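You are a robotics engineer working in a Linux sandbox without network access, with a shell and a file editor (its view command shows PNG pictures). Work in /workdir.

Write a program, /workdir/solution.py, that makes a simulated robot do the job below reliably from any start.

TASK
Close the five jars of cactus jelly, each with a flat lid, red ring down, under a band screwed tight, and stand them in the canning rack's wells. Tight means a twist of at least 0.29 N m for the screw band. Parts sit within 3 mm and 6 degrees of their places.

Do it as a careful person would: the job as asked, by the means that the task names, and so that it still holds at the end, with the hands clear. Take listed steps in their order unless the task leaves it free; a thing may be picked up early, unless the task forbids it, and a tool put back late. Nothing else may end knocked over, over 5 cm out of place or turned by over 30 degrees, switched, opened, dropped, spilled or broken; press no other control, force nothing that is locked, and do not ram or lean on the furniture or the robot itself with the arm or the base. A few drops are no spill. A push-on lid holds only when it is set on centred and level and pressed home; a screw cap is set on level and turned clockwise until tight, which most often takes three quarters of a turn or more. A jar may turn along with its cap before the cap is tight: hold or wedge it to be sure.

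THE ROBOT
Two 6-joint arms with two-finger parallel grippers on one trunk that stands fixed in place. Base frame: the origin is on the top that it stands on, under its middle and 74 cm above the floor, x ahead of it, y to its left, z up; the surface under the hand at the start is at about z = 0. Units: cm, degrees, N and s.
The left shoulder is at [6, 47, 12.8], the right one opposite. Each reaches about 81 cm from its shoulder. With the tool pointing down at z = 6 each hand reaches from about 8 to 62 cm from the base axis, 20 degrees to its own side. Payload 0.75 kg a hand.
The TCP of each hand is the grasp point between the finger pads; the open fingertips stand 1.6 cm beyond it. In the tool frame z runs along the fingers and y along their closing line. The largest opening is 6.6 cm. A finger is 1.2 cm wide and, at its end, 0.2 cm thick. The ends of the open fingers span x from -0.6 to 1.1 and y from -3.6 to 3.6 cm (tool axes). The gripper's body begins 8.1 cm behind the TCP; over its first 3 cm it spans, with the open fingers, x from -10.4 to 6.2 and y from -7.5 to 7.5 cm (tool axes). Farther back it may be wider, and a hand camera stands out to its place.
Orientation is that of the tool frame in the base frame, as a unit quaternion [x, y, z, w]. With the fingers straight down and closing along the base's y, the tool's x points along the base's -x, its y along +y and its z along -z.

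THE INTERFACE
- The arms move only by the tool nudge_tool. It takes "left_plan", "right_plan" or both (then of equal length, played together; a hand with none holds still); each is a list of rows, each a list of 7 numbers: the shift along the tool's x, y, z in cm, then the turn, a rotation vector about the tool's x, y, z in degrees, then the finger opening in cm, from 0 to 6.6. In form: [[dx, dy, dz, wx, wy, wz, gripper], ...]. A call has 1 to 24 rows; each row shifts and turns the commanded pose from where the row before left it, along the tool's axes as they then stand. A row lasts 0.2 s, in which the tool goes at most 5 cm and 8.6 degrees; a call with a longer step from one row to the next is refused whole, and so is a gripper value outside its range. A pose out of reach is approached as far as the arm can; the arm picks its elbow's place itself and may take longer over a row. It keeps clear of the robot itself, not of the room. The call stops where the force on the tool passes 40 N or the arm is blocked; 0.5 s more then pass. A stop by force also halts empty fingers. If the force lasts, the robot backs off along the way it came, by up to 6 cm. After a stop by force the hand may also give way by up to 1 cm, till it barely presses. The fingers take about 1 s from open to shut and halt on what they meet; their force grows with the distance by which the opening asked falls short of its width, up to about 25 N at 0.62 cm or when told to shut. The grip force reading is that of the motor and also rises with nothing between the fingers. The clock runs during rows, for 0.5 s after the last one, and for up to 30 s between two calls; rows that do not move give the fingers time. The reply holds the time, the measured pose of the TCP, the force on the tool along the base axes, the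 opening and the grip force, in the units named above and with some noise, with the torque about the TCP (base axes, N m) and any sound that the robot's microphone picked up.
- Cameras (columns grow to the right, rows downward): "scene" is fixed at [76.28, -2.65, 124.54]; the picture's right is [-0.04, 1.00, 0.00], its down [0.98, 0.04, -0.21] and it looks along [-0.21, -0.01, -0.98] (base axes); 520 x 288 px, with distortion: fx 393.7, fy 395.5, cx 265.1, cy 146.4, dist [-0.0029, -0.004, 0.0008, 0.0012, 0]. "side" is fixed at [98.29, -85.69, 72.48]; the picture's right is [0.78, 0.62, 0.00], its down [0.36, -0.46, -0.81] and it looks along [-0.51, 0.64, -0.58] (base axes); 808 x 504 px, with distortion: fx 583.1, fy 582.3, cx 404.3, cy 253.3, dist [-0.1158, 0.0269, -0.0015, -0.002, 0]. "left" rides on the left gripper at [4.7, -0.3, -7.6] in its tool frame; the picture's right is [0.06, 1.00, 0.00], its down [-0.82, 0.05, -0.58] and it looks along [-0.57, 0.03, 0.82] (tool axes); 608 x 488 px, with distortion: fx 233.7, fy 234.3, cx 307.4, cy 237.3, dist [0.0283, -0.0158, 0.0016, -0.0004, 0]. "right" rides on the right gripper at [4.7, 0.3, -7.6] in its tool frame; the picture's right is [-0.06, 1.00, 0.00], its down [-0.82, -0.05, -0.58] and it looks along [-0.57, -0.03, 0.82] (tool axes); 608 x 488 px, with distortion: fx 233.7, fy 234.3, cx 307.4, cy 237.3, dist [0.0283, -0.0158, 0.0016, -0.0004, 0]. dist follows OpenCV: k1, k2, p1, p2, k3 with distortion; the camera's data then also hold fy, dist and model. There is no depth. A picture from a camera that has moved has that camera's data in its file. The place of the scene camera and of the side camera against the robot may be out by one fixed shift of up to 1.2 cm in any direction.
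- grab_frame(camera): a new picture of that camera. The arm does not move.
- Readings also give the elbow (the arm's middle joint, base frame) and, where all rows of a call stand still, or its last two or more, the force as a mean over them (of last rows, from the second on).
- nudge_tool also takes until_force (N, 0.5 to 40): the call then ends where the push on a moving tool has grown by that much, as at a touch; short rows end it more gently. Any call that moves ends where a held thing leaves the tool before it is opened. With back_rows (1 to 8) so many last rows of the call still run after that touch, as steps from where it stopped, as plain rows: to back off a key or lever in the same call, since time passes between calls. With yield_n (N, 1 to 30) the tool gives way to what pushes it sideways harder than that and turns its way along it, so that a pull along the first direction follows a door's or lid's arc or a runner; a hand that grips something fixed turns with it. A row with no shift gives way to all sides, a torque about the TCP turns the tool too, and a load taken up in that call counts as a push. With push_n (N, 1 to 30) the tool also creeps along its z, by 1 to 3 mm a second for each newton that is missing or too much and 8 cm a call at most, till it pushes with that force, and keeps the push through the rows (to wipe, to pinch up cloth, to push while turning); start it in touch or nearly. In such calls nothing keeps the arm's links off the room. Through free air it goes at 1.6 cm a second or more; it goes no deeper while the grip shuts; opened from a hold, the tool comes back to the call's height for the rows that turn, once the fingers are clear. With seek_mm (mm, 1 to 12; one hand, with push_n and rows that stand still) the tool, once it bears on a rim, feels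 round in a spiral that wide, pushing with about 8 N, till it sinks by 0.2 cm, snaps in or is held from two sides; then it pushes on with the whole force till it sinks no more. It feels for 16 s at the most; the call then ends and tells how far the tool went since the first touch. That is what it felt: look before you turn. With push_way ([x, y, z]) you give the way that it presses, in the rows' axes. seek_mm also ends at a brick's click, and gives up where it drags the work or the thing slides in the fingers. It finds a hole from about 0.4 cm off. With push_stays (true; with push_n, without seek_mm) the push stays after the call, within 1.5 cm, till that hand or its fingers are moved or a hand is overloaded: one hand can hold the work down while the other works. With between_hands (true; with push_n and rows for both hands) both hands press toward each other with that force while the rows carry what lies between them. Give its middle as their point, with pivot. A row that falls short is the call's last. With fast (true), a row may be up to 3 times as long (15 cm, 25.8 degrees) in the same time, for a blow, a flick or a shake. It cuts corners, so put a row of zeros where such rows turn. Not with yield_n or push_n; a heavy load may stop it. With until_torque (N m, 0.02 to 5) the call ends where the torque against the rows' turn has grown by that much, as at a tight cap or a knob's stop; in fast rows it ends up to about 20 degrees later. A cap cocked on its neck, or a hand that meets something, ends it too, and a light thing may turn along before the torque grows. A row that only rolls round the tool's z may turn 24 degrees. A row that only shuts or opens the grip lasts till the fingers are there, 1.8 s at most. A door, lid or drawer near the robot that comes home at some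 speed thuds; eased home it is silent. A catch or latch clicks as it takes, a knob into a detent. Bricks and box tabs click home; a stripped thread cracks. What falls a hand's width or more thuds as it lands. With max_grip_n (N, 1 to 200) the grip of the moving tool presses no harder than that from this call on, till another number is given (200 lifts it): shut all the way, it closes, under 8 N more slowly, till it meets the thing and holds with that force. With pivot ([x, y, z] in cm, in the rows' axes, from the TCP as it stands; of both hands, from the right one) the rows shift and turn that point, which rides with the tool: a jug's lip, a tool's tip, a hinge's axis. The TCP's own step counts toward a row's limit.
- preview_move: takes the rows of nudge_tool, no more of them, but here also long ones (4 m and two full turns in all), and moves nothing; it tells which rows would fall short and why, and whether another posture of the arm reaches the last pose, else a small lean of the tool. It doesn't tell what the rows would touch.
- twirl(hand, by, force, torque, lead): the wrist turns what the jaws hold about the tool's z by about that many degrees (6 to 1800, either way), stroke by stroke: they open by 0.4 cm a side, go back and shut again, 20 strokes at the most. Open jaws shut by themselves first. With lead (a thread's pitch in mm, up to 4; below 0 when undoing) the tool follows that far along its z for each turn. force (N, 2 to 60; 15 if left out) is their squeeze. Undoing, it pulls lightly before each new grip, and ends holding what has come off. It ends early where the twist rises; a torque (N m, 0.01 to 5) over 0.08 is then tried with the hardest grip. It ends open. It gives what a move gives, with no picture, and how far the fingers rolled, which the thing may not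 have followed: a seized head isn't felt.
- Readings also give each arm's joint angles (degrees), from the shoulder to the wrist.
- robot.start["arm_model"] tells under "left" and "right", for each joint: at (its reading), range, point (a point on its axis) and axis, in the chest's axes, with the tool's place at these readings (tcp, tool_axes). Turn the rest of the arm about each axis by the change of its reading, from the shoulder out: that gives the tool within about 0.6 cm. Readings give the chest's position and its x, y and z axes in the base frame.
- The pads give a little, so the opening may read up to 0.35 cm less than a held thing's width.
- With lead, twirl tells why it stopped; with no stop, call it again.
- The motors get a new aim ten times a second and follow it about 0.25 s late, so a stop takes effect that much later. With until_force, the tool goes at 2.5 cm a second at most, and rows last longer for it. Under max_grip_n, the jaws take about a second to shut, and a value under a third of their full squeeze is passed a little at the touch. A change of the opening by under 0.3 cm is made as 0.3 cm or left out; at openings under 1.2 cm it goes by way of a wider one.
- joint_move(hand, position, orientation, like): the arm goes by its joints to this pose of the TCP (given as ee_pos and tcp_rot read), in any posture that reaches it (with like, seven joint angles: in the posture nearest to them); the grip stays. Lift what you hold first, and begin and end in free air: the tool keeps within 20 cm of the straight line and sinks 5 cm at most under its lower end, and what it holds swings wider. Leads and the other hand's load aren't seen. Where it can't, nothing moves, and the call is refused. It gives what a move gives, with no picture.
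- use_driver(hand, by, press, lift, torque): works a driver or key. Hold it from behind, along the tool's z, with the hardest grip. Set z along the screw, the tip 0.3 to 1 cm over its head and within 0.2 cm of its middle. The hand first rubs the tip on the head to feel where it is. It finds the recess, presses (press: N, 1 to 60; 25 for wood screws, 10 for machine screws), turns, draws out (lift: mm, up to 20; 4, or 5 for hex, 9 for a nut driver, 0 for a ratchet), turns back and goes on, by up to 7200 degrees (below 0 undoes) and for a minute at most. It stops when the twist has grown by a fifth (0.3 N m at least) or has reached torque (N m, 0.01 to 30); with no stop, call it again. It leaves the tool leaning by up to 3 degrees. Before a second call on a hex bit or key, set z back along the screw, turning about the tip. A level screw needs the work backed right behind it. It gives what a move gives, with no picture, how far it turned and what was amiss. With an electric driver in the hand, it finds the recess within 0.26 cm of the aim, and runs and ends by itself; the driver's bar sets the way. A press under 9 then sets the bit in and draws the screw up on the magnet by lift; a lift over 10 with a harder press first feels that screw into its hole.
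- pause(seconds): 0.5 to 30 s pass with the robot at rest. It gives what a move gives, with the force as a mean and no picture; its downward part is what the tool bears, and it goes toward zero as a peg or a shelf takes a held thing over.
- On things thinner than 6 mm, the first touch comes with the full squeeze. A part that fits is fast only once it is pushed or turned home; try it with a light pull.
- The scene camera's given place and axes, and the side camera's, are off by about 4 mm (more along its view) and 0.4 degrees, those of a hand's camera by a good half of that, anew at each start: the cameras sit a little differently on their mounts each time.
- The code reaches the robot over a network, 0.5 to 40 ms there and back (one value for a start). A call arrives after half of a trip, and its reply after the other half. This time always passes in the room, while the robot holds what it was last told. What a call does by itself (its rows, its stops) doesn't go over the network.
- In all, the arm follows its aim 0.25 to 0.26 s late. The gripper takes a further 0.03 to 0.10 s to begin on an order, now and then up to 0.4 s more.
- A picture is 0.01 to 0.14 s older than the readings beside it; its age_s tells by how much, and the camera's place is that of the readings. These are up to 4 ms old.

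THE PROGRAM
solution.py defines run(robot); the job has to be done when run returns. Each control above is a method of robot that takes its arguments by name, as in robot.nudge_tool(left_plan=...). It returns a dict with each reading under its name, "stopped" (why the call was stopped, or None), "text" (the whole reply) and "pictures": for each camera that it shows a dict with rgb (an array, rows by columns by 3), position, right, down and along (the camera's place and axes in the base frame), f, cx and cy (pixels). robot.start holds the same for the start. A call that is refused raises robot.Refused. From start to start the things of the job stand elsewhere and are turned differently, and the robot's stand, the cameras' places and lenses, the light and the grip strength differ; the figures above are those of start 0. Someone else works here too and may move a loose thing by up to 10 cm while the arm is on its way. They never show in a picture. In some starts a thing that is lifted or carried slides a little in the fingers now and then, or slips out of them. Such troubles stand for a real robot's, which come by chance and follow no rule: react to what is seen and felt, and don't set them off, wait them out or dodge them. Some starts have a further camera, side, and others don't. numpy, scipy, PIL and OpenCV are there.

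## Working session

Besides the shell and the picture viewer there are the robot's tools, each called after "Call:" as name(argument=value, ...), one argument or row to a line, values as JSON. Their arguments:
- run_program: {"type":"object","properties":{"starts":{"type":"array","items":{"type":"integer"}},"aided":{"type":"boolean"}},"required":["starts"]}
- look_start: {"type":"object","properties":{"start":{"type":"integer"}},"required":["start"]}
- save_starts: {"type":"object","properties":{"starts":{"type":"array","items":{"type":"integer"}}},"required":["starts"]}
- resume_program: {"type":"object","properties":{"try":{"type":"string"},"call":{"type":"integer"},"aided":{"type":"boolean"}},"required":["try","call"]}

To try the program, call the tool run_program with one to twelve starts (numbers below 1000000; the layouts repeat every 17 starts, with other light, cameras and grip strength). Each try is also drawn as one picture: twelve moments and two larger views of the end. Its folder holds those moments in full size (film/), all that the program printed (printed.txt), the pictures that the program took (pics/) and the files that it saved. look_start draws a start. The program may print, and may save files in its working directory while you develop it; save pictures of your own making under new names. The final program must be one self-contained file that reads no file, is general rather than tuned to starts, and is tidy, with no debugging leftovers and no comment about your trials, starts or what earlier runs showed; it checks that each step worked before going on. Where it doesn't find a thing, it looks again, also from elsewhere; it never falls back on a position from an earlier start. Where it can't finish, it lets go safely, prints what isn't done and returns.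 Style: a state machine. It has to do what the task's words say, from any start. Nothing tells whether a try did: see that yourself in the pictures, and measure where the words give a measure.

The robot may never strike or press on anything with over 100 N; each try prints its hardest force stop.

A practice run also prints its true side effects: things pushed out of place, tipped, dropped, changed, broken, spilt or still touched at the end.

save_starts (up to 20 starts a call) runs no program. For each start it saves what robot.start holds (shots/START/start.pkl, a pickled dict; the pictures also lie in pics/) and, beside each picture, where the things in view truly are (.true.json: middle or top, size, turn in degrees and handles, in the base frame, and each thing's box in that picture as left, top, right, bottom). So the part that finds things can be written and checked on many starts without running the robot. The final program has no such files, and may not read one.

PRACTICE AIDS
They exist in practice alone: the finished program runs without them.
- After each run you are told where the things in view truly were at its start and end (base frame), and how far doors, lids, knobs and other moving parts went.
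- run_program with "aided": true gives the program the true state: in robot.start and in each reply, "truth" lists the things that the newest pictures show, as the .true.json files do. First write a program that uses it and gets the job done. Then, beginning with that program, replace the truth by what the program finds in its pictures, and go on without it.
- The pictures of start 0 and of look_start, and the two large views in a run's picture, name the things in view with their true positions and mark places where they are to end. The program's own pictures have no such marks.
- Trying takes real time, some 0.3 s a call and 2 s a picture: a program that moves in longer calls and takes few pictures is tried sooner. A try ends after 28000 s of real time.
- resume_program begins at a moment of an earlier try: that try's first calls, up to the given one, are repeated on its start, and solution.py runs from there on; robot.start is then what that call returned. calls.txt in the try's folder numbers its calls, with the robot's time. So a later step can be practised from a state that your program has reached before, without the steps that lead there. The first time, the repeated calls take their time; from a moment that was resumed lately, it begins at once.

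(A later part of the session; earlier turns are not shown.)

```bash
cd /workdir && sed -n 1,480p src/f_job.py
```

```text
# ---------------------------------------------------------------- the job

JAR_HEIGHT, CLOSED_HEIGHT = BULK["jar"][1], BULK["closed jar"][1]
LID_RISE = 0.19  # a seated lid's top above the rim
BAND_RISE = 1.3  # a band's top above the rim, when it is well round the lid and not yet on the thread
JAR_WEIGHT, LID_SQUEEZE, SWIVEL_SQUEEZE = 4.0, 9.0, 7.0  # N
KINDS = ("jar", "lid", "band")  # in the order in which they are put together
TIGHT, MOST_STROKES = 0.29, 12  # N m, and tries to reach it
MOST_TROUBLES, MOST_SETBACKS = 40, 8  # in all, and without any progress between them
# How far from its top a jar is gripped: standing open, standing closed, lying by the neck, lying by the body.
NECK_GRIP, BAND_GRIP, MOUTH_GRIP, BODY_GRIP = 0.75, 1.7, 1.7, 5.4
ROLL_BY, CLIMB_BY, SHOVE_BY, MOST_PUSHES = 2.5, 5.6, 5.5, 16  # a fallen jar that has no room round it
DRAW_BY = 3.6  # a rack that is out of reach
RAISED_SLANT = 42.0  # between the fingers and a jar that they have raised by its neck
ROOT_PITCHES, YAWS = (32.0, 44.0, 54.0, 62.0, 70.0, 75.0), (0, 10, -10, 20, -20, 30, -30)
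# Views for calibration: ahead, aside, distance, pitch, roll and yaw.
VIEWS = [(-6, -6, 28, 0, 0, 0), (-4, 6, 26, 0, 60, 0), (0, 0, 24, 5, 130, 0), (0, -3, 24, 10, 60, 0), (8, 0, 26, 30, 0, 0),
         (0, -3, 24, 15, -60, 0), (-2, 2, 24, 5, -130, 0), (-3, -2, 22, 22, -55, 35), (-2, -3, 22, 28, 0, -30)]
# Where missing parts are looked for, from the middle of the mat or the board: ahead, and outward.
SEARCH = [(-3, 0), (-22, 14), (-24, -3), (-6, 20), (10, 20), (8, -9), (8, 9), (-12, -9), (0, -22), (-12, -24)]


class Grip:
    """Where a point of the tool goes, counted from the top of a part, and how the tool is turned.

    Its stops are the places that it passes there: how far ahead, and how far up."""

    def __init__(self, point, offset, r, stops=((0.0, 0.0), (0.0, 3.0)), up=UP):
        self.point, self.offset, self.r = point, offset, r
        self.ahead = unit(cross(r[:, 1], up))
        self.stops = [offset + ahead * self.ahead + rise * up for ahead, rise in stops]


def lid_grips(yaw, normal, height):
    """A lid is wider than the fingertips open, so they come down beyond its middle and draw back round it."""
    for off, pitch in itertools.product((0, 20, -20, 40, -40), (40, 32, 46, 22)):
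        tilt = swing(UP, normal)
        r = tilt @ attitude(yaw + off, pitch)
        depth = np.clip(height - 3.3 * abs(r[2, 1]) + 0.05, 0.3, 1.25)
        beyond_middle = max((depth - 0.1) * np.tan((pitch + 11.3) * RADIAN) + 0.15, 0.8 + 0.55 * (depth - 0.3))
        yield Grip(HEEL, tilt @ (beyond_middle * heading(yaw + off) - depth * UP), r, ((0.0, 0.0), (1.7, 0.0), (1.7, 3.0)))


def band_grips(yaw, normal):
    """A band is pinched by its wall."""
    for off, pitch, side in itertools.product((0, 25, -25, 50, -50), (15, 3, 27), (1, -1)):
        r = swing(UP, normal) @ attitude(yaw + off, pitch)
        yield Grip(PAD, -side * 3.25 * r[:, 1] - (0.55 - 0.5 * np.sin(pitch * RADIAN)) * normal, r)


def neck_grips(yaw, pitch):
    return [Grip(WAIST, -NECK_GRIP * UP, attitude(yaw + off, pitch), ((0.0, 0.0), (0.0, 3.2))) for off in YAWS]


def mouth_grips(jar):
    """The fingers come down before the mouth of a fallen jar, as low as they can, slide onto the neck and raise it round the foot.

    A jar that is propped up can also be reached from the side, or along its axis."""
    ways = list(itertools.product((0, 3, -3, 7, -7, 13, -13, 19, -19), (8, 0, 16)))
    if jar.lean < 78:
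        ways += itertools.product(sorted(range(-165, 181, 15), key=abs), (0, -13, -26, 12))
    for bank, slant in dict.fromkeys((bank, max(jar.lean + pitch, RAISED_SLANT)) for bank, pitch in ways):
        own = turn(jar.normal, bank) @ swing(UP, jar.normal)
        r, side = own @ attitude(bearing(jar.normal), slant), -own @ heading(bearing(jar.normal))
        if abs(bank) > 20 and jar.centre[2] + ((PALM - WAIST) @ r[2]).min() < WELL_HEIGHT:
            continue
        before, low = 2.1 + max(jar.normal @ r @ (WAIST - PAD), 0.0), min(3.3 * abs(r[2, 1]) - 0.7, 0.0) * (slant > 60)
        stops = ((before, 4.2), (before, 1.9), (before, low), (0.0, low), (0.0, 0.0))
        grip = Grip(WAIST, -np.interp(slant, (60, 85), (NECK_GRIP, MOUTH_GRIP)) * jar.normal, r, stops, side if jar.normal[2] else UP)
        edge = (0.6 - JAR_HEIGHT) * jar.normal - 3.39 * side
        arc = [edge + turn(r[:, 1], (RAISED_SLANT - slant) * k / 3) @ (grip.offset - edge) for k in (1, 2, 3)]
        grip.stops += [*arc, arc[-1] + 3.5 * UP]
        yield grip


def body_grips(floor, jar):
    """The fingers come down behind the foot of a lying jar and slide along its body, as low as the floor lets them.

    Their leading edges lean over the jar, and so roll it into the middle."""
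    for behind, bank, pitch in itertools.product((1.1, 0.2), (0, 4, -4, 8, -8, 13, -13), (-8, -2, 5)):
        r, up = (turn(jar.normal, bank) @ v for v in (attitude(bearing(jar.normal), pitch), UP))
        tips = (box((TIP_FRONT - 0.3, TIP_BACK + 0.3), (-3.8, 3.8), (TIP_Z, TIP_Z), 8) - BLADE) @ r.T
        start = BODY_GRIP - BULK[jar.kind][1] - behind - (tips @ jar.normal).max()
        lows = [max(floor(tip) + 0.3 - tip[2] for tip in jar.centre + (along - BODY_GRIP) * jar.normal + tips) / up[2]
                for along in np.linspace(start, 0, 6)]
        slide = [(share * start, max(lows)) for share in (1.0, 0.55, 0.0)]
        if max(lows) < 0.75 and lows[-1] < 0.45:
            yield Grip(BLADE, -BODY_GRIP * jar.normal, r, ((start, 7.0), (start, lows[0]), *slide, (0.0, lows[-1])), up)


class Push:
    """A fallen jar is rolled from the side, turned by a push near one end, or shoved along its axis.

    It climbs a step, after a free run, only if the fingertips rise along with its surface."""

    def __init__(self, jar, way, along=0.0, step=0.0, free=0.0):
        self.jar, self.way, self.along, self.step, self.free = jar, way, along, step, free
        self.across = abs(way @ jar.normal) < 0.1
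        self.length = free + CLIMB_BY if step else ROLL_BY if self.across else SHOVE_BY

    def outcome(self, floor):
        """Where the jar is likely to lie afterwards, if nothing stops it. floor gives the height under a point."""
        jar, (radius, height) = self.jar, BULK[self.jar.kind]
        middle = jar.middle + (0.5 if self.along else 1.0) * self.length * self.way
        axis = unit(heading(bearing(jar.normal)) + 0.09 * self.along * self.way)
        return Part(jar.kind, at_height(middle, min(floor(middle) + radius, jar.middle[2] + self.step)) + height / 2 * axis, axis)

    def course(self):
        """The point of the jar's axis that the push aims at, and the fingertips' stops: how far past the touch, and how far up."""
        start = self.jar.middle + self.along * self.jar.normal + (0.5 if self.along or self.step else 1.2) * UP
        end, rise = self.length + 0.8 + self.step, self.step and self.step + 1.6
        stops = (-1.6, 4.5), (-1.6, 0.0), (self.free + 0.3, 0.0), (end, rise), (end - 2.0, 4.5 + rise)
        return start if self.across else at_height(start, WELL_HEIGHT + 1.0), stops

    def grips(self, yaw):
        """The shut fingertips come down beside the jar, push, and go up again."""
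        (start, stops), extent = self.course(), 0.1 + ((self.jar.middle - self.jar.outline()) @ self.way).max()
        for off, pitch in itertools.product((0, 45, -45, 90, -90), (8, 25, 40)):
            grip = Grip(PAD, start - self.jar.centre, attitude(yaw + off, pitch))
            grip.stops = [grip.offset + (ahead - extent) * self.way + up * UP for ahead, up in stops]
            yield grip


def pushes_on(floor, jar):
    """The ways to push a fallen jar, which is never by an open mouth."""
    axis = heading(bearing(jar.normal))
    for side in (cross(UP, axis), cross(axis, UP)):
        yield from (Push(jar, side, along) for along in (0.0, 3.7, -3.7))
        steps = {free: floor(jar.middle + (free + 2.4) * side) - floor(jar.middle) for free in np.arange(0.0, 6.1, 0.5)}
        yield from [Push(jar, side, step=step, free=free) for free, step in steps.items() if step > 0][:1]
    yield from [Push(jar, axis)] + [Push(jar, -axis)] * (jar.kind != "lying jar")


def root_grips(yaw, pitch, up=UP, stops=((0.0, 0.0), (0.0, 4.6))):
    """A closed jar is wider than the fingertips open, so they come down beyond it and their roots take its band."""
    return [Grip(ROOT, -BAND_GRIP * up, swing(UP, up) @ attitude(yaw + off, pitch), stops, up) for off in YAWS]


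def ring_hooks(way, yaw):
    """The shut fingertips dip into a ring of the rack and draw it this way."""
    for pitch, off in itertools.product((20, 32, 44), (0, 30, -30)):
        grip = Grip(PAD - 1.4 * UP, 0 * UP, attitude(yaw + off, pitch))
        grip.stops = [ahead * way + up * UP for ahead, up in ((1, 5), (1, 0), (DRAW_BY + 3.8, 0), (DRAW_BY + 2, 0), (DRAW_BY + 2, 5))]
        yield grip


def crowding(gap):
    """The cost of having no more room than this."""
    return np.exp(-1.5 * np.maximum(gap, -5.0))


def cost(moves):
    return sum(move[0] for move in moves)


def twist_of(readings):
    """The twist that a band has taken, by the greatest of these readings."""
    return sum(sorted(readings)[-4:]) / 4


def levelled(r, held):
    """The tool's axes, turned so that what it holds is level."""
    return swing(r @ held.normal, UP) @ r


def seen_well(part, quality=0.4):
    return part.quality > quality and part.shown > 0.3


class Work(Part):
    """The jar that is being closed: the kind of part that is uppermost on it, and how far its band has been turned."""
    lost = False  # DEV

    def __init__(self, centre):
        super().__init__("jar", centre)
        self.top, self.strokes, self.twists = "jar", 0, []
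        self.tight = self.lost = self.wedged = False

    @property
    def closed(self):
        return Part("closed jar", self.centre + (CLOSED_HEIGHT - JAR_HEIGHT) * self.normal, self.normal)


class Job:
    """The states of the job. Each does one step, checks it, and gives the state that comes next."""

    def __init__(self, robot):
        self.link, self.room = Link(robot), Room()
        self.arms = self.left, self.right = [Arm(self.link, hand, self.room) for hand in ("left", "right")]
        self.room.fit(Shot(robot.start["pictures"]["scene"]), [arm.shoulder for arm in self.arms])
        self.busy = self.left  # the arm that worked last
        self.station = None  # the spot of the mat where the jars are closed
        self.work = None
        self.stowed = {}  # the closed jars, by their wells
        self.tried = []  # the ways to the rack that have been begun with the jar in work
        self.pushed_from = []  # how a fallen jar lay before each push
        self.feel = Feel()
        self.troubles = self.setbacks = self.slack_bands = 0

    def run(self, state):
        while state:
            checkpoint(self, state)  # DEV
            try:
                state = state()
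            except (Trouble, ArithmeticError, ValueError, cv2.error) as trouble:
                if not isinstance(trouble, Trouble): import traceback; print(traceback.format_exc())  # DEV
                state = self.recover(trouble)

    @property
    def change(self):
        """A step that has failed is tried again from another side."""
        return (0, 0, 12, -12, 22, -22)[self.setbacks % 6]

    # ------------------------------------------------------------ looking

    def make_way_for(self, arm):
        """One arm works at a time; the other waits on its own side."""
        (self.left if arm is self.right else self.right).park()
        self.busy = arm
        return arm

    def scene(self):
        return Shot(self.link.call("grab_frame", camera="scene")["pictures"]["scene"])

    def open_scene(self):
        """The scene with both arms out of the way."""
        for arm in (self.busy, *self.arms):
            arm.park()
        shot = self.scene()
        shot.origin, shot.axes = self.room.scene_pose
        return shot

    def domain(self, arm):
        """The fixture that an arm takes its parts from, and their kinds."""
        return (self.room.mat, ("lid", "band")) if arm is self.left else (self.room.board, ("jar",))

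    def loose(self, kind):
        return [part for part in self.room.of_kind(kind) if part is not self.work]

    def missing(self, kind):
        """How many parts of a kind must be lying loose without being known."""
        used = self.work is not None and KINDS.index(kind) <= KINDS.index(self.work.top)
        held = kind != "jar" and self.left.held is not None and self.left.held.kind == kind
        lying = len(self.loose("lying jar")) if kind == "jar" else 0
        return WELLS - len(self.stowed) - used - held - lying - len(self.loose(kind))

    def notice(self, shot, kinds):
        """Takes note of the loose parts that a picture shows near by. One too many is one that has been moved."""
        self.room.hide_card(shot)
        taken = [jar for jar in (self.work, *self.stowed.values()) if jar]
        found = [part for part in parts_in(shot, kinds, USUAL_TOP[kinds[0]] - 0.5) if part.shown > 0.55
                 and size(part.centre - shot.origin) < 40 and all(apart(part.centre, jar.centre) > 6 for jar in taken)
                 and (part.kind != "jar" or abs(part.foot[2] - self.room.support(part.centre)) < 1.8)]
        new = [part for part in found if all(apart(part.centre, known.centre) > 3.5 for known in self.loose(part.kind))]
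        for part in found:
            self.room.learn(part)
        for part in new:
            tell(self, "new", part)  # DEV
            unseen = [known for known in self.loose(part.kind) if known not in found and apart(known.centre, part.centre) < 12]
            if unseen and self.missing(part.kind) < 0:
                self.room.forget(min(unseen, key=lambda known: apart(known.centre, part.centre)))
        if "jar" in kinds and self.missing("jar") > 0:
            for jar in self.lying_in(shot, "lying jar", taken):
                tell(self, "new", jar)  # DEV
                self.room.learn(jar)

    def lose(self, jar):
        """A jar that has to be found again becomes the jar in work."""
        self.room.forget(jar)
        self.work = self.work or Work(jar.middle)
        self.place_work(jar.middle, lost=True)

    def lying_in(self, shot, kind, taken):
        shot = shot.copy()
        for jar in (*taken, *self.loose("jar")):
            shot.hide_ahead(jar.outline(), 3)
        return lying_jars_in(shot, kind, self.room.floor)

    def search(self, arm):
        """Looks over an arm's side of the top, from place after place, till all its parts are known."""
        fixture, kinds = self.domain(arm)
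        for ahead, outward in SEARCH:
            if max(map(self.missing, kinds)) > 0:
                place = fixture.world([ahead, outward * np.sign(arm.shoulder[1]), USUAL_TOP[kinds[0]] - 1])
                if shot := self.make_way_for(arm).try_view(place, 22, 10 if ahead > -20 else -4, yaw=self.change):
                    self.notice(shot, kinds)

    def calibrate(self, arm):
        """Learns the errors of an arm's readings, and where its parts are. Gives the rack's turn."""
        room, (fixture, kinds) = self.room, self.domain(arm)
        axes = turn(UP, arm.facing(fixture.origin))
        middle = at_height(arm.shoulder, USUAL_TOP[kinds[0]]) + min(apart(arm.shoulder, fixture.origin), 45) * axes[:, 0]
        shots = [arm.view(middle + axes @ [ahead, aside, 0], *pose, study_fingers=True) for ahead, aside, *pose in VIEWS]
        for shot in shots:
            room.hide_card(shot)
        adjust(arm, shots, kinds)
        rack = room.rack
        for distance, pitch in ((24, 25), (20, 46)):
            shot = arm.view(at_height(rack.origin, WELL_HEIGHT), distance, pitch)
            rack = find_rack(shot, rack, 4.0)
            for k, well in wells_in(shot, rack).items():
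                arm.note(shot, ("well", k), wells_of(rack)[k] - rack.origin + room.rack.origin, well)
        places = arm.model.calibrate()
        wells = {key[1]: at for key, at in places.items() if key[0] == "well"}
        if len(wells) < 3:
            raise Trouble("the rack's wells are not seen")
        log("calibrated", arm.hand, len(arm.model.sightings), arm.model.error, arm.model.fitness, len(wells), rack.yaw)  # DEV
        arm.park()
        for key, at in places.items():
            if key[0] in kinds:
                room.learn(Part(key[0], at))
        return rack_through(wells, np.ones(len(wells)), rack).yaw

    def examine(self, shot, part, reach=2.5):
        """Finds a part again in a picture from close by. Where it is gone, notes what is seen instead."""
        found = locate_tilted(shot, locate(shot, part.kind, part.centre, part.normal, reach, 0.6 * reach, 8.0))
        self.room.forget(part)
        tell(self, "examine", found)  # DEV
        if seen_well(found) and abs(found.centre[2] - part.centre[2]) < 1.8:
            if reach < 2 or kind_by_colour(shot, found.centre, found.normal) in (part.kind, None):
                return self.room.learn(found)
        self.notice(shot, ("jar",) if part.kind == "jar" else ("lid", "band"))
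        raise Trouble(f"the {part.kind} is not where it was")

    def measure_hold(self, arm, shot):
        """Finds how a part sits in the fingers, where it may have slid or swivelled, and masks it in the picture."""
        (p, r), held, fits = shot.tool, arm.held, []
        guess = held.moved(p, r)
        searches = [partial(locate_held, shot, held, 0.6, 6), partial(locate_held, shot, held, 1.5, 36)]
        if held.kind in ("lid", "band"):
            searches.insert(0, lambda: locate(shot, held.kind, guess.centre, guess.normal, 1.2, 0.8, 10.0).moved(-r.T @ p, r.T))
        for search in searches:
            found = search()
            log("hold", found.kind, "q %.2f %.2f" % (found.quality, found.shown), "moved", r @ (found.centre - held.centre), "%.1f" % angle_between(found.normal, held.normal), "w", arm.width, arm.read("finger_force"), "ahead/up", ((r @ (found.centre - HEEL)) @ np.array([cross(r[:, 1], UP), UP]).T), arm.touches(found))  # DEV
            unmoved = size(found.centre - held.centre) < 0.35 and angle_between(found.normal, held.normal) < 4
            fits += [found] if seen_well(found, 0.45 if arm.load else 0.22 if unmoved else 0.34) and arm.touches(found) else []
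            if fits and fits[-1].quality > 0.45:
                break
        if fits:
            arm.held = max(fits, key=lambda fit: fit.quality - 0.07 * size(fit.centre - held.centre)
                           - 0.002 * angle_between(fit.normal, held.normal))
            tell(self, "hold", arm.held.moved(p, r))  # DEV
            shot.hide(arm.held.moved(p, r).outline(), 4)
        return bool(fits)

    def check_hold(self, arm):
        shot = arm.look()
        if not (arm.gripping and (self.measure_hold(arm, shot) or arm.load)):
            raise Trouble(f"the {arm.held.kind} does not sit in the fingers as it should")
        return shot

    def top_in(self, shot, reach):
        """The top of the jar in work, if a picture shows it standing within this reach of its last place."""
        jar, others = self.work, [*self.stowed.values(), *self.loose("jar")]
        self.room.hide_card(shot)
        kinds, heights = ("band",) if jar.tight else KINDS, (11.0, 13.6) if jar.lost else (jar.centre[2] + 0.4,)
        for height in heights:
            tops = [top for top in parts_in(shot, kinds, height) if apart(top.centre, jar.centre) < reach
                    and -0.7 < top.centre[2] - self.room.support(top.centre) - JAR_HEIGHT < 2.9
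                    and (not jar.lost or top.quality > 0.52 and top.shown > 0.6)
                    and all(apart(top.centre, other.centre) > 5 for other in others)]
            if tops:
                return min(tops, key=lambda top: apart(top.centre, jar.centre))

    def top_of_work(self, arm):
        """The part that is uppermost on the jar in work, and the picture that shows it."""
        jar = self.work
        for distance, pitch in ((15, 20), (26, 15)):
            shot = arm.view(jar.centre, distance, pitch, yaw=self.change)
            if top := self.top_in(shot, 12):
                log("work shows", top.kind, "off %.2f rise %.2f lean %.1f" % (apart(top.centre, jar.centre), top.centre[2] - jar.centre[2], top.lean))  # DEV
                tell(self, "top", top)  # DEV
                return top, shot
        jar.lost = True
        raise Trouble("the jar in work is not seen")

    def place_work(self, at, lost=False):
        """Takes note of where the jar in work stands. An open one that is off the mat is to be fetched anew."""
        jar = self.work
        jar.centre, jar.normal, jar.lost = at_height(at, (self.room.floor if lost else self.room.support)(at) + JAR_HEIGHT), UP, lost
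        self.room.forget(jar)
        self.room.parts.append(jar)
        if jar.top == "jar" and not lost and self.room.mat.inside(at, MAT_SIZE) < 2.5:
            self.work = None

    # ------------------------------------------------------------ planning

    def room_for(self, arm, part, grip, spare=()):
        """How much room an arm has in a grip, and on the last bit of the way to it."""
        least = np.inf
        for stop in grip.stops:
            if (q := arm.posture(grip.point, part.centre + stop, grip.r)) is None:
                return -np.inf
            least = min(least, arm.room_at(q, (part, *spare)), arm.ease(q))
        return least

    def best_grip(self, arm, parts, grips, spare=(), enough=0.75 * BERTH):
        """The first of these parts and its grips that has enough room, or else the one with the most."""
        tried = []
        for part in parts:
            for grip in grips(part):
                tried.append((self.room_for(arm, part, grip, spare), part, grip))
                if tried[-1][0] > enough:
                    return part, grip
        gap, part, grip = max(tried, key=lambda option: option[0], default=(-1, None, None))
        log("  ! little room", arm.hand, "%.2f" % gap)  # DEV
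        if gap < -min(0.1 * self.setbacks, 0.4):
            raise Trouble(f"the {arm.hand} hand has no room to take the next part" if tried else "a part is missing")
        return part, grip

    def jar_in(self, well):
        return Part("closed jar", at_height(wells_of(self.room.rack)[well], RACK_FLOOR + CLOSED_HEIGHT))

    def waiting_jars(self):
        """The open jars in the order in which they are taken: those that crowd the rack go first."""
        return sorted(self.loose("jar"), key=lambda jar: apart(jar.centre, self.room.rack.origin))

    def gaps_round(self, jar):
        """By arm and pitch, the room in each grip on a closed jar: to the card, each well's jar and each waiting jar."""
        others, tables = [*map(self.jar_in, range(WELLS)), *self.waiting_jars()], {}
        for arm, pitch in itertools.product((self.left, self.right), ROOT_PITCHES):
            table = [np.full(1 + len(others), -np.inf)]
            for grip in root_grips(arm.facing(jar.centre), pitch):
                postures = [arm.posture(grip.point, jar.centre + stop, grip.r) for stop in grip.stops]
                if all(q is not None for q in postures):
                    points = np.vstack([arm.bulk(q) for q in postures])
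                    gaps = [self.room.card_distance(points) - 0.5, *(other.distance(points).min() + 0.3 for other in others)]
                    table.append(np.minimum(gaps, min(map(arm.ease, postures))))
            tables[arm, pitch] = np.array(table)
        return tables

    def plan(self, closed_jar=None, stands_in=None):
        """The least crowded way to fill the rack, as moves: the cost, the well, the arm and its pitch.

        A jar that neither arm can take all the way is handed over in a well that both reach."""
        free, waiting = set(range(WELLS)) - set(self.stowed), 1 + WELLS + np.arange(len(self.waiting_jars()))
        places = {well: self.gaps_round(self.jar_in(well)) for well in free}
        places["station"] = self.gaps_round(Part("closed jar", self.station + CLOSED_HEIGHT * UP))
        places["here"] = self.gaps_round(closed_jar) if closed_jar else places["station"]

        @cache
        def move(source, well, filled):
            standing = [0, *(1 + k for k in (*self.stowed, *filled)), *waiting[len(filled):]]
            costs = {way: 0.15 + 0.3 * (way[1] / 70) ** 6 + 0.6 * (source == "here") * self.tried.count((well, *way))
                     + sum(crowding(places[end][way][:, standing].min(1).max()) for end in (source, well)) for way in places[well]}
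            way = min(costs, key=costs.get)
            return 0.0 if source == "here" and well == stands_in else costs[way], well, *way

        def filling(well, filled):
            source = "station" if filled else "here"
            vias = free - filled - {well, None if filled else stands_in}
            ways = [[move(source, well, filled)]] + [[move(source, via, filled), move(via, well, filled)] for via in vias]
            return min(ways, key=cost)

        plan = min(([step for n, well in enumerate(order) for step in filling(well, frozenset(order[:n]))]
                    for order in itertools.permutations(free)), key=cost)
        log("plan", [("%.2f" % c, w, a.hand[0], int(p)) for c, w, a, p in plan])  # DEV
        return plan

    def room_to_deliver(self, arm, spot, pitch):
        jar = Part("jar", spot + JAR_HEIGHT * UP)
        return max(self.room_for(arm, jar, grip, self.room.parts) for grip in neck_grips(arm.facing(spot), pitch)[:5])

    def station_cost(self, spot):
        if self.left.posture(PAD, spot + 17 * UP, attitude(self.left.facing(spot))) is None:
            return np.inf
        lids = sorted(apart(lid.centre, spot) for lid in self.loose("lid")) + [np.inf] * 2
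        gaps = [2 * (lids[0] - 6.5), lids[1] - 10.5, max(self.room_to_deliver(self.right, spot, pitch) for pitch in (45, 50, 55))]
        return crowding(np.array(gaps)).sum() + 0.1 * len(self.bands_near(spot))

    def best_station(self):
        """The jars are closed near the corner of the mat that both hands reach; the mat keeps them from turning."""
        corner = np.array([3.8, 3.8, 0.0]) - np.array([*MAT_SIZE, 0.0]) / 2
        return min((self.room.mat.world(corner + [x, y, MAT_TOP]) for x in (0, 1.5, 3.5, 6) for y in (0, 2)), key=self.station_cost)

    def bands_near(self, spot):
        return [band for band in self.loose("band") if apart(band.centre, spot) < 8.5]
```

```bash
cd /workdir && sed -n 480,940p src/f_job.py
```

```text
    def free_spot(self, arm):
        """The spot of an arm's mat or board with the most room round it."""
        fixture, extent, room, reach = (self.room.mat, MAT_SIZE, 11.0, 42) if arm is self.left else (self.room.board, BOARD_SIZE, 18.0, 48)
        spots = fixture.world(box(*np.outer(np.array(extent) / 2 - 4.6, [-1, 1]), (MAT_TOP, MAT_TOP)))
        others = [self.station, self.station + 2 * EY, self.room.rack.origin, *(part.middle for part in self.room.parts)]
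        return max(spots, key=lambda spot: min(room, *(apart(spot, at) for at in others)) - 0.03 * abs(apart(spot, arm.shoulder) - reach))

    def carrying_attitude(self, arm, place):
        """The tool's axes for setting down what it holds, from the side that has room; a jar may lean a little for reach."""
        held, options = arm.held, []
        level = levelled(arm.pose[1], held)
        yaw, top = arm.facing(place) - bearing(cross(level[:, 1], UP)), Part(held.kind, place + BULK[held.kind][1] * UP)
        for lean, off in itertools.product((0, 3, 6) if arm.load else (0,), (*YAWS, 40, -40)):
            grip = Grip(held.centre, 0 * UP, turn(UP, yaw + off) @ turn(level[:, 1], -lean) @ level)
            with arm.unladen():
                options.append((min(self.room_for(arm, top, grip, [self.work]), 0.75 * BERTH) - 0.2 * lean, grip.r))
        return max(options, key=lambda option: option[0])[1]

    # ------------------------------------------------------------ getting ready

    def survey(self):
        for arm in (self.right, self.left):
            arm.park()
        self.room.fit(self.scene(), [arm.shoulder for arm in self.arms])
        yaws = [self.calibrate(arm) for arm in self.arms]
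        if apart(self.room.rack_in(self.scene()).origin, self.room.rack.origin) > 1.0:
            raise Trouble("the rack has been moved")
        self.room.rack = Spot(*self.room.rack.origin[:2], yaws[-1])
        log("rack", self.room.rack.origin, yaws)  # DEV
        for arm in (self.right, self.left):
            self.search(arm)
        return self.choose_station

    def choose_station(self):
        self.station = self.best_station()
        log("station", self.station, len(self.room.parts))  # DEV
        return self.draw_rack if max(move[0] for move in self.plan()) > 1.0 else self.next_step

    def draw_rack(self):
        """Where a well is beyond the easy reach of both hands, the empty rack is drawn a little nearer."""
        room, rack = self.room, self.room.rack

        def drawn(ring):
            return Spot(*(rack.origin + DRAW_BY * unit(at_height(ring - rack.origin, 0)))[:2], rack.yaw)

        def cost_after(ring):
            room.rack = drawn(ring)
            blocked = max(room.mat.inside(room.rack.origin, MAT_SIZE), room.board.inside(room.rack.origin, BOARD_SIZE)) > -RACK_RADIUS
            moves, room.rack = [(np.inf,)] if blocked else self.plan(), rack
            return cost(moves)

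        ring = Part("well", min(wells_of(rack), key=cost_after))
        goal = drawn(ring.centre)
        hooks = [(arm, grip) for arm in self.arms for grip in ring_hooks(unit(goal.origin - rack.origin), arm.facing(ring.centre))]
        arm, grip = max(hooks, key=lambda hook: min(self.room_for(hook[0], ring, hook[1], [rack]), BERTH))
        self.make_way_for(arm).fingers(0.0)
        above, *sweep = ring.centre + grip.stops
        arm.travel(grip.point, above, grip.r, exact=0.2)
        for at, step in zip(sweep, (0.6, 0.25, 0.5, 0.8)):
            arm.put(grip.point, at, step=step)
            log("draw", arm.pose[0] + arm.pose[1] @ grip.point - at, arm.read("contact_force"))  # DEV
        arm.open()
        room.rack = find_rack(arm.view(at_height(goal.origin, WELL_HEIGHT), 26, 25), goal, 4.0)
        log("drawn", room.rack.origin - rack.origin, room.rack.yaw - rack.yaw, room.rack.origin)  # DEV
        if apart(room.rack.origin, goal.origin) > DRAW_BY / 2:
            raise Trouble("the rack has not come along")
        return self.next_step

    def next_step(self):
        """Goes on with the jar in work, or else makes room for the next one and fetches it."""
        if self.work:
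            return self.find_work if self.work.lost else self.inspect_closed_jar if self.work.tight else self.inspect_station
        if len(self.stowed) == WELLS:
            return self.finish
        for jar in sorted(self.loose("lying jar"), key=lambda jar: -jar.middle[1]):
            if not self.loose("jar") or jar.middle[1] > self.room.rack.origin[1] - RACK_RADIUS - 7:
                return partial(self.stand_up, jar)
        if not self.loose("jar"):
            return self.look_for_jars
        if self.left.held and self.left.held.kind == "band":
            return self.put_aside
        for band in self.bands_near(self.station):
            if not self.left.held:
                return partial(self.take_band, band, self.put_aside)
        crowded = any(apart(lid.centre, self.station) < 14 for lid in self.loose("lid"))
        return self.take_lid if crowded and not self.left.held else self.take_jar

    def set_down(self, arm, spot):
        """Stands what an arm holds on a spot and takes the hand away. Gives the part as it then stands."""
        def top(r):
            return spot - UP * ((np.vstack([arm.held.outline(), FINGER]) - arm.held.centre) @ r[2]).min()

        kind, r = arm.held.kind, self.carrying_attitude(arm, spot)
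        arm.travel(arm.held.centre, top(r) + 3 * UP, r)
        if kind != "closed jar" and self.measure_hold(arm, arm.look()):
            r = self.carrying_attitude(arm, spot)
        arm.put(arm.held.centre, top(r) + 0.6 * UP, r, step=0.8, exact=0.2)
        arm.put(arm.held.centre, top(r) + (0.1 - 0.09 * arm.load) * UP, step=0.25, learn=False)
        self.leave(arm, spot)
        return Part(kind, spot + BULK[kind][1] * UP)

    def leave(self, arm, spot=None):
        """Lets go of what has been set down, and takes the fingers off it the way they came.

        A jar that has slid toward the tips holds the fingers wide, and they first pass below its top to where they are free."""
        held, load, ahead = arm.held, arm.load, unit(cross(arm.aim[1][:, 1], UP))
        slid = min(5 * (arm.width - 6.3), 1.8) if load else 0.0
        if load:
            arm.load = 0.0
            with suppress(Jam):
                arm.shift(0.1 * UP, learn=False)
        arm.let_go(2.0 if held.kind == "band" else OPEN)
        if slid > 0.5:
            log("slid", slid)  # DEV
            arm.shift(-1.2 * UP, step=0.3, learn=False)
            arm.shift(slid * ahead, step=0.3, learn=False)
            arm.shift(1.2 * UP, step=0.3, learn=False)
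        if held.kind == "closed jar":
            arm.shift(0.2 * ahead + 0.2 * UP, step=0.3, exact=0.2)
        if held.kind == "lid":
            arm.shift(-min(0.4, arm.pose[0][2] + arm.pose[1][2] @ HEEL - self.room.floor(arm.pose[0])) * UP, step=0.3, learn=False)
        arm.shift(1.5 * (ahead if held.kind == "lid" else UP), step=0.5, learn=False)
        arm.shift((3.8 if held.kind == "closed jar" else 3.2) * UP, step=0.9)
        self.check_release(arm, held, load, spot)

    def check_release(self, arm, held, load, spot):
        """Shutting the fingers a little shows whether they have come away empty."""
        if held.kind != "band" and arm.fingers(5.6, force=LID_SQUEEZE) > 5.9:
            arm.held, arm.load = held, load
            if load:
                arm.fingers(5.0)
            raise Trouble(f"the {held.kind} has stayed in the fingers")
        if load:
            self.place_work(spot)
            arm.open()

    def put_aside(self):
        self.room.learn(self.set_down(self.make_way_for(self.left), self.free_spot(self.left)))
        return self.next_step

    # ------------------------------------------------------------ the open jar

    def look_for_jars(self):
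        self.search(self.right)
        if not self.loose("jar") and not self.loose("lying jar"):
            self.lose(Part("jar", self.room.board.origin))
        return self.next_step

    def arms_by_distance(self, place):
        return sorted(self.arms, key=lambda arm: apart(arm.shoulder, place))

    def places_to_look(self):
        """Where the jar in work was last, where the scene camera sees jelly that no known jar holds, and the whole top."""
        last = at_height(self.work.centre, 4)
        yield self.arms_by_distance(last)[0], last
        shot = self.open_scene()
        self.room.hide_card(shot)
        for jar in (*self.stowed.values(), *self.loose("jar"), *self.loose("lying jar")):
            shot.hide(jar.outline(), 1)
        for patch in sorted(jelly_patches(shot, 80), key=partial(apart, last))[:3]:
            yield self.arms_by_distance(patch)[0], patch
        places = sorted([last, *box((22, 62), (-54, 54), (4, 4), 20)], key=partial(apart, last))
        for arm in self.arms_by_distance(last):
            yield from ((arm, place) for place in places if 25 < apart(place, arm.shoulder) < 64)

    def find_work(self):
        """The jar in work has fallen or has been moved."""
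        jar, kind = self.work, "lying closed jar" if self.work.strokes else "lying jar"
        self.room.forget(*self.loose("lying closed jar"))
        for arm, place in self.places_to_look():
            if not (shot := self.make_way_for(arm).try_view(place, 25, 8, yaw=self.change)):
                continue
            top = self.top_in(shot, np.inf)
            log("look", arm.hand, place, top and (top.kind, top.centre, top.lean, top.quality, top.shown))  # DEV
            if top and (top.kind != "jar" or top.lean < 7):
                jar.top = top.kind
                self.place_work(top.centre)
                return self.next_step
            taken = [*self.stowed.values(), *self.loose("lying jar")]
            for fallen in [Part(kind, top.centre, top.normal)] if top else self.lying_in(shot, kind, taken):
                tell(self, "found", fallen)  # DEV
                self.room.forget(jar)
                self.work = jar if jar.strokes else None
                self.room.learn(fallen)
                return partial(self.stand_up, fallen) if self.work else self.next_step
        raise Trouble("the jar in work is not found")

    def examine_lying(self, shot, jar, reach):
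        found = locate_lying(shot, jar, self.room.floor(jar.middle), reach)
        tell(self, "lying", found)  # DEV
        turned = Part(jar.kind, found.foot, -found.normal)
        if not seen_well(found, 0.33) or reach > 1 and jar.normal[2] < 0.3 and mouth_shows(shot, found) < mouth_shows(shot, turned):
            self.lose(jar)
            raise Trouble("the fallen jar is not where it was")
        self.room.forget(jar)
        return self.room.learn(found)

    def stand_up(self, jar):
        """A hand takes a fallen jar by its neck if that is bare and has room round it, or else by its body."""
        arms = self.arms_by_distance(jar.middle)
        if arms[0].held:
            return self.put_aside
        self.make_way_for(arms[0]).open()
        jar = self.examine_lying(arms[0].view(jar.middle - 3 * heading(arms[0].facing(jar.middle)), 22, 3, yaw=self.change), jar, 2.0)
        for arm, (grips, state) in itertools.product(arms, self.ways_to_take(jar)):
            with arm.unladen(OPEN):
                has_room = any(self.room_for(arm, jar, grip) > 0 for grip in grips(jar))
            if has_room:
                return self.put_aside if arm.held else partial(state, arm, jar)
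        return partial(self.push_clear, jar)

    def ways_to_take(self, jar):
        """The kinds of grip that suit a fallen jar, each with the state that uses it."""
        by_neck, by_body = (mouth_grips, self.raise_by_neck), (partial(body_grips, self.room.floor), self.take_by_body)
        return [by_neck] * (jar.kind == "lying jar") + [by_body] * (jar.lean > 80)

    def gain_by(self, push):
        """What a push is worth: the room round the jar afterwards and in the grips on it, unless that is a poor place for it."""
        jar, in_grips = push.outcome(self.room.floor), [-3.0]
        for arm, (grips, _) in itertools.product(self.arms, self.ways_to_take(jar)):
            with arm.unladen(OPEN):
                in_grips += [self.room_for(arm, jar, grip, [push.jar]) for grip in list(grips(jar))[::2]]
        sunk = max(0.3, *(self.room.floor(point) - point[2] for point in jar.outline()))
        around = self.room.distance(jar.outline(), [push.jar])
        repeats = sum(max(apart(jar.centre, before.centre), apart(jar.foot, before.foot)) < 1.7 for before in self.pushed_from)
        stretch = max(min(apart(jar.middle, arm.shoulder) for arm in self.arms) - 60, 0)
        return min(around, 0.3) + 0.05 * min(around, 5.0) + 0.6 * min(max(in_grips), 1.5) - 2 * sunk - repeats - 0.08 * stretch

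    def push_clear(self, jar):
        """A fallen jar that leaves the fingers no room is pushed to where there is more.

        It is never pushed toward the brink, nor among the rack's rings, where it would drag the rack along."""
        options = [(False, 0.0, None, None, None)]
        for push in pushes_on(self.room.floor, jar):
            after = push.outcome(self.room.floor)
            if self.room.overhang(after) > self.room.overhang(jar) or apart(after.middle, self.room.rack.origin) < RACK_RADIUS:
                continue
            gain = self.gain_by(push)
            for arm in self.arms:
                with arm.unladen(0.0):
                    for grip in push.grips(arm.facing(jar.middle)):
                        beside = arm.room_at(arm.posture(PAD, jar.centre + grip.stops[1], grip.r))
                        gap = min(self.room_for(arm, jar, grip), beside + 0.4, 1.0)
                        options.append((gap > 0, gain + 0.3 * gap, arm, grip, push))
            log("push", push.way, push.along, push.step, "gain %.2f" % gain, max((option[:2] for option in options if option[4] is push)))  # DEV
        has_room, _, arm, grip, push = max(options, key=lambda option: option[:2])
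        if not has_room or len(self.pushed_from) >= MOST_PUSHES:
            self.lose(jar)
            raise Trouble("no hand has room at the fallen jar")
        if arm.held:
            return self.put_aside
        self.make_way_for(arm).fingers(0.0)
        above, *sweep = jar.centre + grip.stops
        arm.travel(PAD, above, grip.r, exact=0.2)
        self.pushed_from.append(jar)
        self.lose(jar)
        for at, step in zip(sweep, (0.6, 0.2, 0.15, 0.6)):
            arm.put(PAD, at, step=step, learn=step > 0.2)
            log("pushed", arm.hand, arm.pose[0] + arm.pose[1] @ PAD - at, arm.read("contact_force"))  # DEV
        self.lose(push.outcome(self.room.floor))
        return self.check_mat

    def check_mat(self):
        """The mat and the board lie loose, and a jar that is pushed against one of them may shift it."""
        before = self.room.mat
        self.room.refit(self.open_scene())
        if self.room.mat is not before:
            self.station = self.best_station()
        return self.find_work

    def raise_by_neck(self, arm, jar):
        """The jar is held lightly and swivels as its neck is raised. Then it is gripped hard and lifted."""
        self.make_way_for(arm).open()
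        grip = self.best_grip(arm, [jar], mouth_grips)[1]
        arm.travel(WAIST, jar.centre - 3.5 * jar.normal * jar.lean / 90 - 7.5 * grip.r[:, 2], grip.r, exact=0.15)
        jar = self.examine_lying(arm.look(), jar, 1.0)
        grip = self.best_grip(arm, [jar], mouth_grips)[1]
        above, *stops, lifted = jar.centre + grip.stops + self.change / 60 * grip.r[:, 1]
        log("grip", to_vector(grip.r @ attitude(bearing(jar.normal)).T), self.room_for(arm, jar, grip))  # DEV
        arm.put(WAIST, above, grip.r, step=1.0)
        for at, exact in zip(stops, (0.06, 0.08, None, None)):
            arm.put(WAIST, at, step=0.35, exact=exact)
            log("at", arm.pose[0] + arm.pose[1] @ WAIST - at, arm.read("contact_force"), arm.q)  # DEV
        self.lose(jar)
        if arm.fingers(5.0, force=SWIVEL_SQUEEZE) < 5.8:
            raise Trouble("the fingers have missed the jar's neck")
        self.room.forget(self.work)
        for at in stops[4:]:
            arm.put(WAIST, at, step=0.4, learn=False)
            log("w", arm.width, arm.read("finger_force"), arm.pose[0] + arm.pose[1] @ WAIST - at)  # DEV
        arm.fingers(4.5)
        axis = attitude(0.0, RAISED_SLANT)[2]
        arm.hold(Part("jar", WAIST + size(grip.offset) * axis, axis).moved(*arm.pose), JAR_WEIGHT)
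        arm.put(WAIST, lifted, step=0.5, learn=False)
        self.check_hold(arm)
        return partial(self.bring_jar, arm, True)

    def take_by_body(self, arm, jar):
        """The fingertips feel for the floor, since they must pass as low as they can and yet not rub on it."""
        self.make_way_for(arm).open()
        grip = self.best_grip(arm, [jar], partial(body_grips, self.room.floor), enough=0.5)[1]
        log("grip", to_vector(attitude(bearing(jar.normal)).T @ grip.r), (grip.stops[0] - grip.offset) @ jar.normal, self.room_for(arm, jar, grip))  # DEV
        arm.travel(BLADE, jar.centre + grip.stops[0], grip.r, exact=0.12)
        before, jar = jar, self.examine_lying(arm.look(), jar, 1.0)
        spin = swing(before.normal, jar.normal)
        behind, *slide = jar.centre + np.array(grip.stops[1:]) @ spin.T
        self.lose(jar)
        arm.put(BLADE, behind + 1.5 * UP, spin @ grip.r, step=0.7, exact=0.08)
        arm.put(BLADE, behind - 0.6 * UP, step=0.25, learn=False)
        lift = max((arm.pose[0] + arm.pose[1] @ BLADE - behind)[2] + 0.33, 0.1) * UP
        log("lift", lift, arm.read("contact_force"))  # DEV
        for at, exact in zip(slide, (0.06, 0.1, None, 0.15)):
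            arm.put(BLADE, at + lift, step=0.3, exact=exact)
            log("at", (arm.pose[0] + arm.pose[1] @ BLADE - at - lift) @ turn(UP, bearing(jar.normal)), arm.read("contact_force"))  # DEV
            tell(self, "    ", jar, True)  # DEV
        if arm.fingers(5.0) < 5.9:
            raise Trouble("the fingers have missed the lying jar")
        tell(self, "gripped", jar, True); log("w", arm.width)  # DEV
        self.room.forget(self.work)
        arm.hold(Part("closed jar" if self.work.strokes else "jar", jar.centre + lift, jar.normal), JAR_WEIGHT)
        arm.held.centre -= EY * arm.held.centre[1]
        arm.shift(3 * UP, step=0.6)
        tell(self, "lifted", arm.carried, True)  # DEV
        self.check_hold(arm)
        return partial(self.bring_jar, arm)

    def upend(self, arm, spot):
        """Sets a jar that is held across the fingers on the edge of its foot, and lets it swivel upright round that edge.

        The wider the fingers then stand, the nearer it is to their tips, and the farther they must go on before they rise."""
        def grips(_):
            for pitch, off in itertools.product((62, 56, 50), YAWS):
                grip = Grip(held.centre - depth * held.normal, -depth * UP, attitude(arm.facing(spot) + off, pitch))
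                edge, slant = 3.0 * grip.ahead - height * UP, angle_between(grip.r @ held.normal, UP)
                arc = [edge + turn(grip.r[:, 1], slant * k / 3) @ (grip.offset - edge) for k in (3, 2, 1, 0)]
                grip.stops = [arc[0] + 2.5 * UP, *arc, arc[-1] + 1.8 * (grip.ahead + UP), arc[-1] + 2.7 * grip.ahead + 8.4 * UP]
                yield grip

        held, height = arm.held, BULK[arm.held.kind][1]
        jar, depth = Part(held.kind, spot + height * UP), (held.centre - BLADE) @ held.normal
        with arm.unladen():
            grip = self.best_grip(arm, [jar], grips)[1]
        above, *arc = jar.centre + grip.stops[:-2]
        arm.travel(grip.point, above, grip.r, exact=0.2)
        tell(self, "slanted", arm.carried, True); log("w", arm.width, "lean", arm.carried.lean)  # DEV
        arm.put(grip.point, arc[0] - 0.3 * UP, step=0.35, learn=False)
        arm.load = 0.0
        arm.fingers(5.0, force=SWIVEL_SQUEEZE)
        for at in arc[1:]:
            arm.put(grip.point, at - 0.2 * UP, step=0.3, learn=False)
            log("swivel", arm.pose[0] + arm.pose[1] @ grip.point - at, arm.read("contact_force"), arm.width, arm.read("finger_force"))  # DEV
            tell(self, "swivel", jar, True)  # DEV
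        (p, r), deeper = arm.pose, 1.8 + np.clip(5 * (arm.width - 6.32), 0.0, 1.3)
        arm.let_go()
        tell(self, "let go", jar, True)  # DEV
        arm.put(grip.point, p + r @ grip.point + deeper * grip.ahead + 1.8 * UP, step=0.4, learn=False)
        tell(self, "off it", jar, True)  # DEV
        arm.shift(0.9 * grip.ahead + 6.6 * UP, step=0.6)
        tell(self, "upright", jar, True)  # DEV
        self.check_release(arm, held, JAR_WEIGHT, spot)

    def take_jar(self):
        arm = self.make_way_for(self.right)
        rooms = {pitch: min(self.room_to_deliver(arm, self.station, pitch), BERTH) for pitch in (45, 40, 50, 55, 60)}
        pitches = sorted(rooms, key=lambda pitch: -rooms[pitch])[:3]

        def grips(jar):
            return [grip for pitch in pitches for grip in neck_grips(arm.facing(jar.centre) + self.change, pitch)]

        arm.open()
        jar = self.best_grip(arm, self.waiting_jars(), grips)[0]
        shot = arm.view(jar.centre, 18, 22, yaw=self.change)
        self.notice(shot, ("jar",))
        jar, grip = self.best_grip(arm, [self.examine(shot, self.room.at(jar))], grips)
        arm.travel(WAIST, jar.centre - 2 * grip.ahead + 4 * UP, grip.r, exact=0.15)
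        jar = self.examine(arm.look(), jar, 1.2)
        arm.put(WAIST, jar.centre + 1.7 * UP, step=0.7, exact=0.06)
        arm.put(WAIST, jar.centre + 0.3 * UP, step=0.35, exact=0.1)
        arm.put(WAIST, jar.centre + grip.offset, step=0.3)
        log("at", arm.pose[0] + arm.pose[1] @ WAIST - jar.centre - grip.offset, arm.read("contact_force"))  # DEV
        if arm.fingers(5.0) < 5.8:
            raise Trouble("the fingers have missed the jar's neck")
        self.room.forget(jar)
        self.work = Work(jar.centre)
        arm.hold(Part("jar", jar.centre), JAR_WEIGHT)
        arm.shift(3 * UP, step=1.0)
        self.check_hold(arm)
        return partial(self.bring_jar, arm)

    def bring_jar(self, arm, back=False):
        """Stands a jar on the station, or back on the board where the right hand can't take it there."""
        across, self.pushed_from = arm.held.normal[2] > -0.2, []
        back = arm is self.right and (back or across or self.work.strokes)
        spot = self.free_spot(arm) if back else self.station
        if across:
            self.upend(arm, spot)
        else:
            self.set_down(arm, spot)
        if not back and not self.work.strokes:
            self.setbacks = 0
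        return self.next_step

    # ------------------------------------------------------------ closing it

    def inspect_station(self):
        """Sees how far the jar in work has got, and whether the last part sits right."""
        arm, jar = self.make_way_for(self.left), self.work
        if not arm.held:
            arm.open()
        top, shot = self.top_of_work(arm)
        off = apart(top.centre, jar.centre)
        if off > 3 or top.kind == "jar" and top.lean > 7:
            self.place_work(top.centre, lost=top.lean > 7)
            return self.next_step
        rise = top.centre[2] - jar.centre[2]
        if KINDS.index(top.kind) > KINDS.index(jar.top):
            self.setbacks = 0
        jar.top, held = top.kind, arm.held and arm.held.kind
        if top.kind == "jar":
            rim = self.room.floor(top.centre) + JAR_HEIGHT
            jar.centre = top.centre if abs(top.centre[2] - rim) < 0.4 and top.lean < 3 else locate(
                shot, "jar", on_plane(shot, top.centre, rim), UP, 0.6, 0.3, 2.0).centre
            return {None: self.take_lid, "lid": self.set_lid}.get(held, self.put_aside)
        if top.kind == "lid":
            if rise < 0.3 and off < 0.8:
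                jar.centre, off = at_height(top.centre, jar.centre[2]), 0.0
            if off < 0.3 and top.lean < 4:
                return {None: self.take_band, "band": self.set_band}.get(held, self.put_aside)
            return self.put_aside if held else partial(self.nudge_lid if off > 0.3 and self.setbacks < 3 else self.take_lid, top)
        if held:
            return self.put_aside
        bare = colour_shares(shot, top.centre, top.normal, [0.6, 1.4, 2.1])[0] > 0.15
        if not jar.strokes and (bare or top.lean > 6 or off > 0.8):
            return partial(self.take_band, top)
        jar.centre = at_height(top.centre, jar.centre[2])
        if rise > 0.75:
            jar.tight, jar.twists = False, []
        return self.inspect_closed_jar if jar.tight else partial(self.tighten, top)

    def choose(self, kind, part, grips):
        """The given part, or else the loose one nearest to the station, and a grip on it."""
        self.make_way_for(self.left).open()
        if part is None and not self.loose(kind):
            self.search(self.left)
        parts = [part] if part else sorted(self.loose(kind), key=lambda part: apart(part.centre, self.station))
        return self.best_grip(self.left, parts, grips, self.under(part))

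    def under(self, part):
        """The jar that a part lies on, if any."""
        return [self.work] if part and self.work and apart(part.centre, self.work.centre) < 4 else []

    def recheck(self, part, reach=2.5):
        """Looks at a lid or band from where the hand is. One that lies on the jar is not a loose part."""
        shot = self.left.look()
        if self.under(part):
            found = locate_tilted(shot, locate(shot, part.kind, part.centre, part.normal, 1.2, 0.8, 8.0))
            return found if seen_well(found) else part
        return self.examine(shot, part, reach)

    def take_lid(self, lid=None):
```

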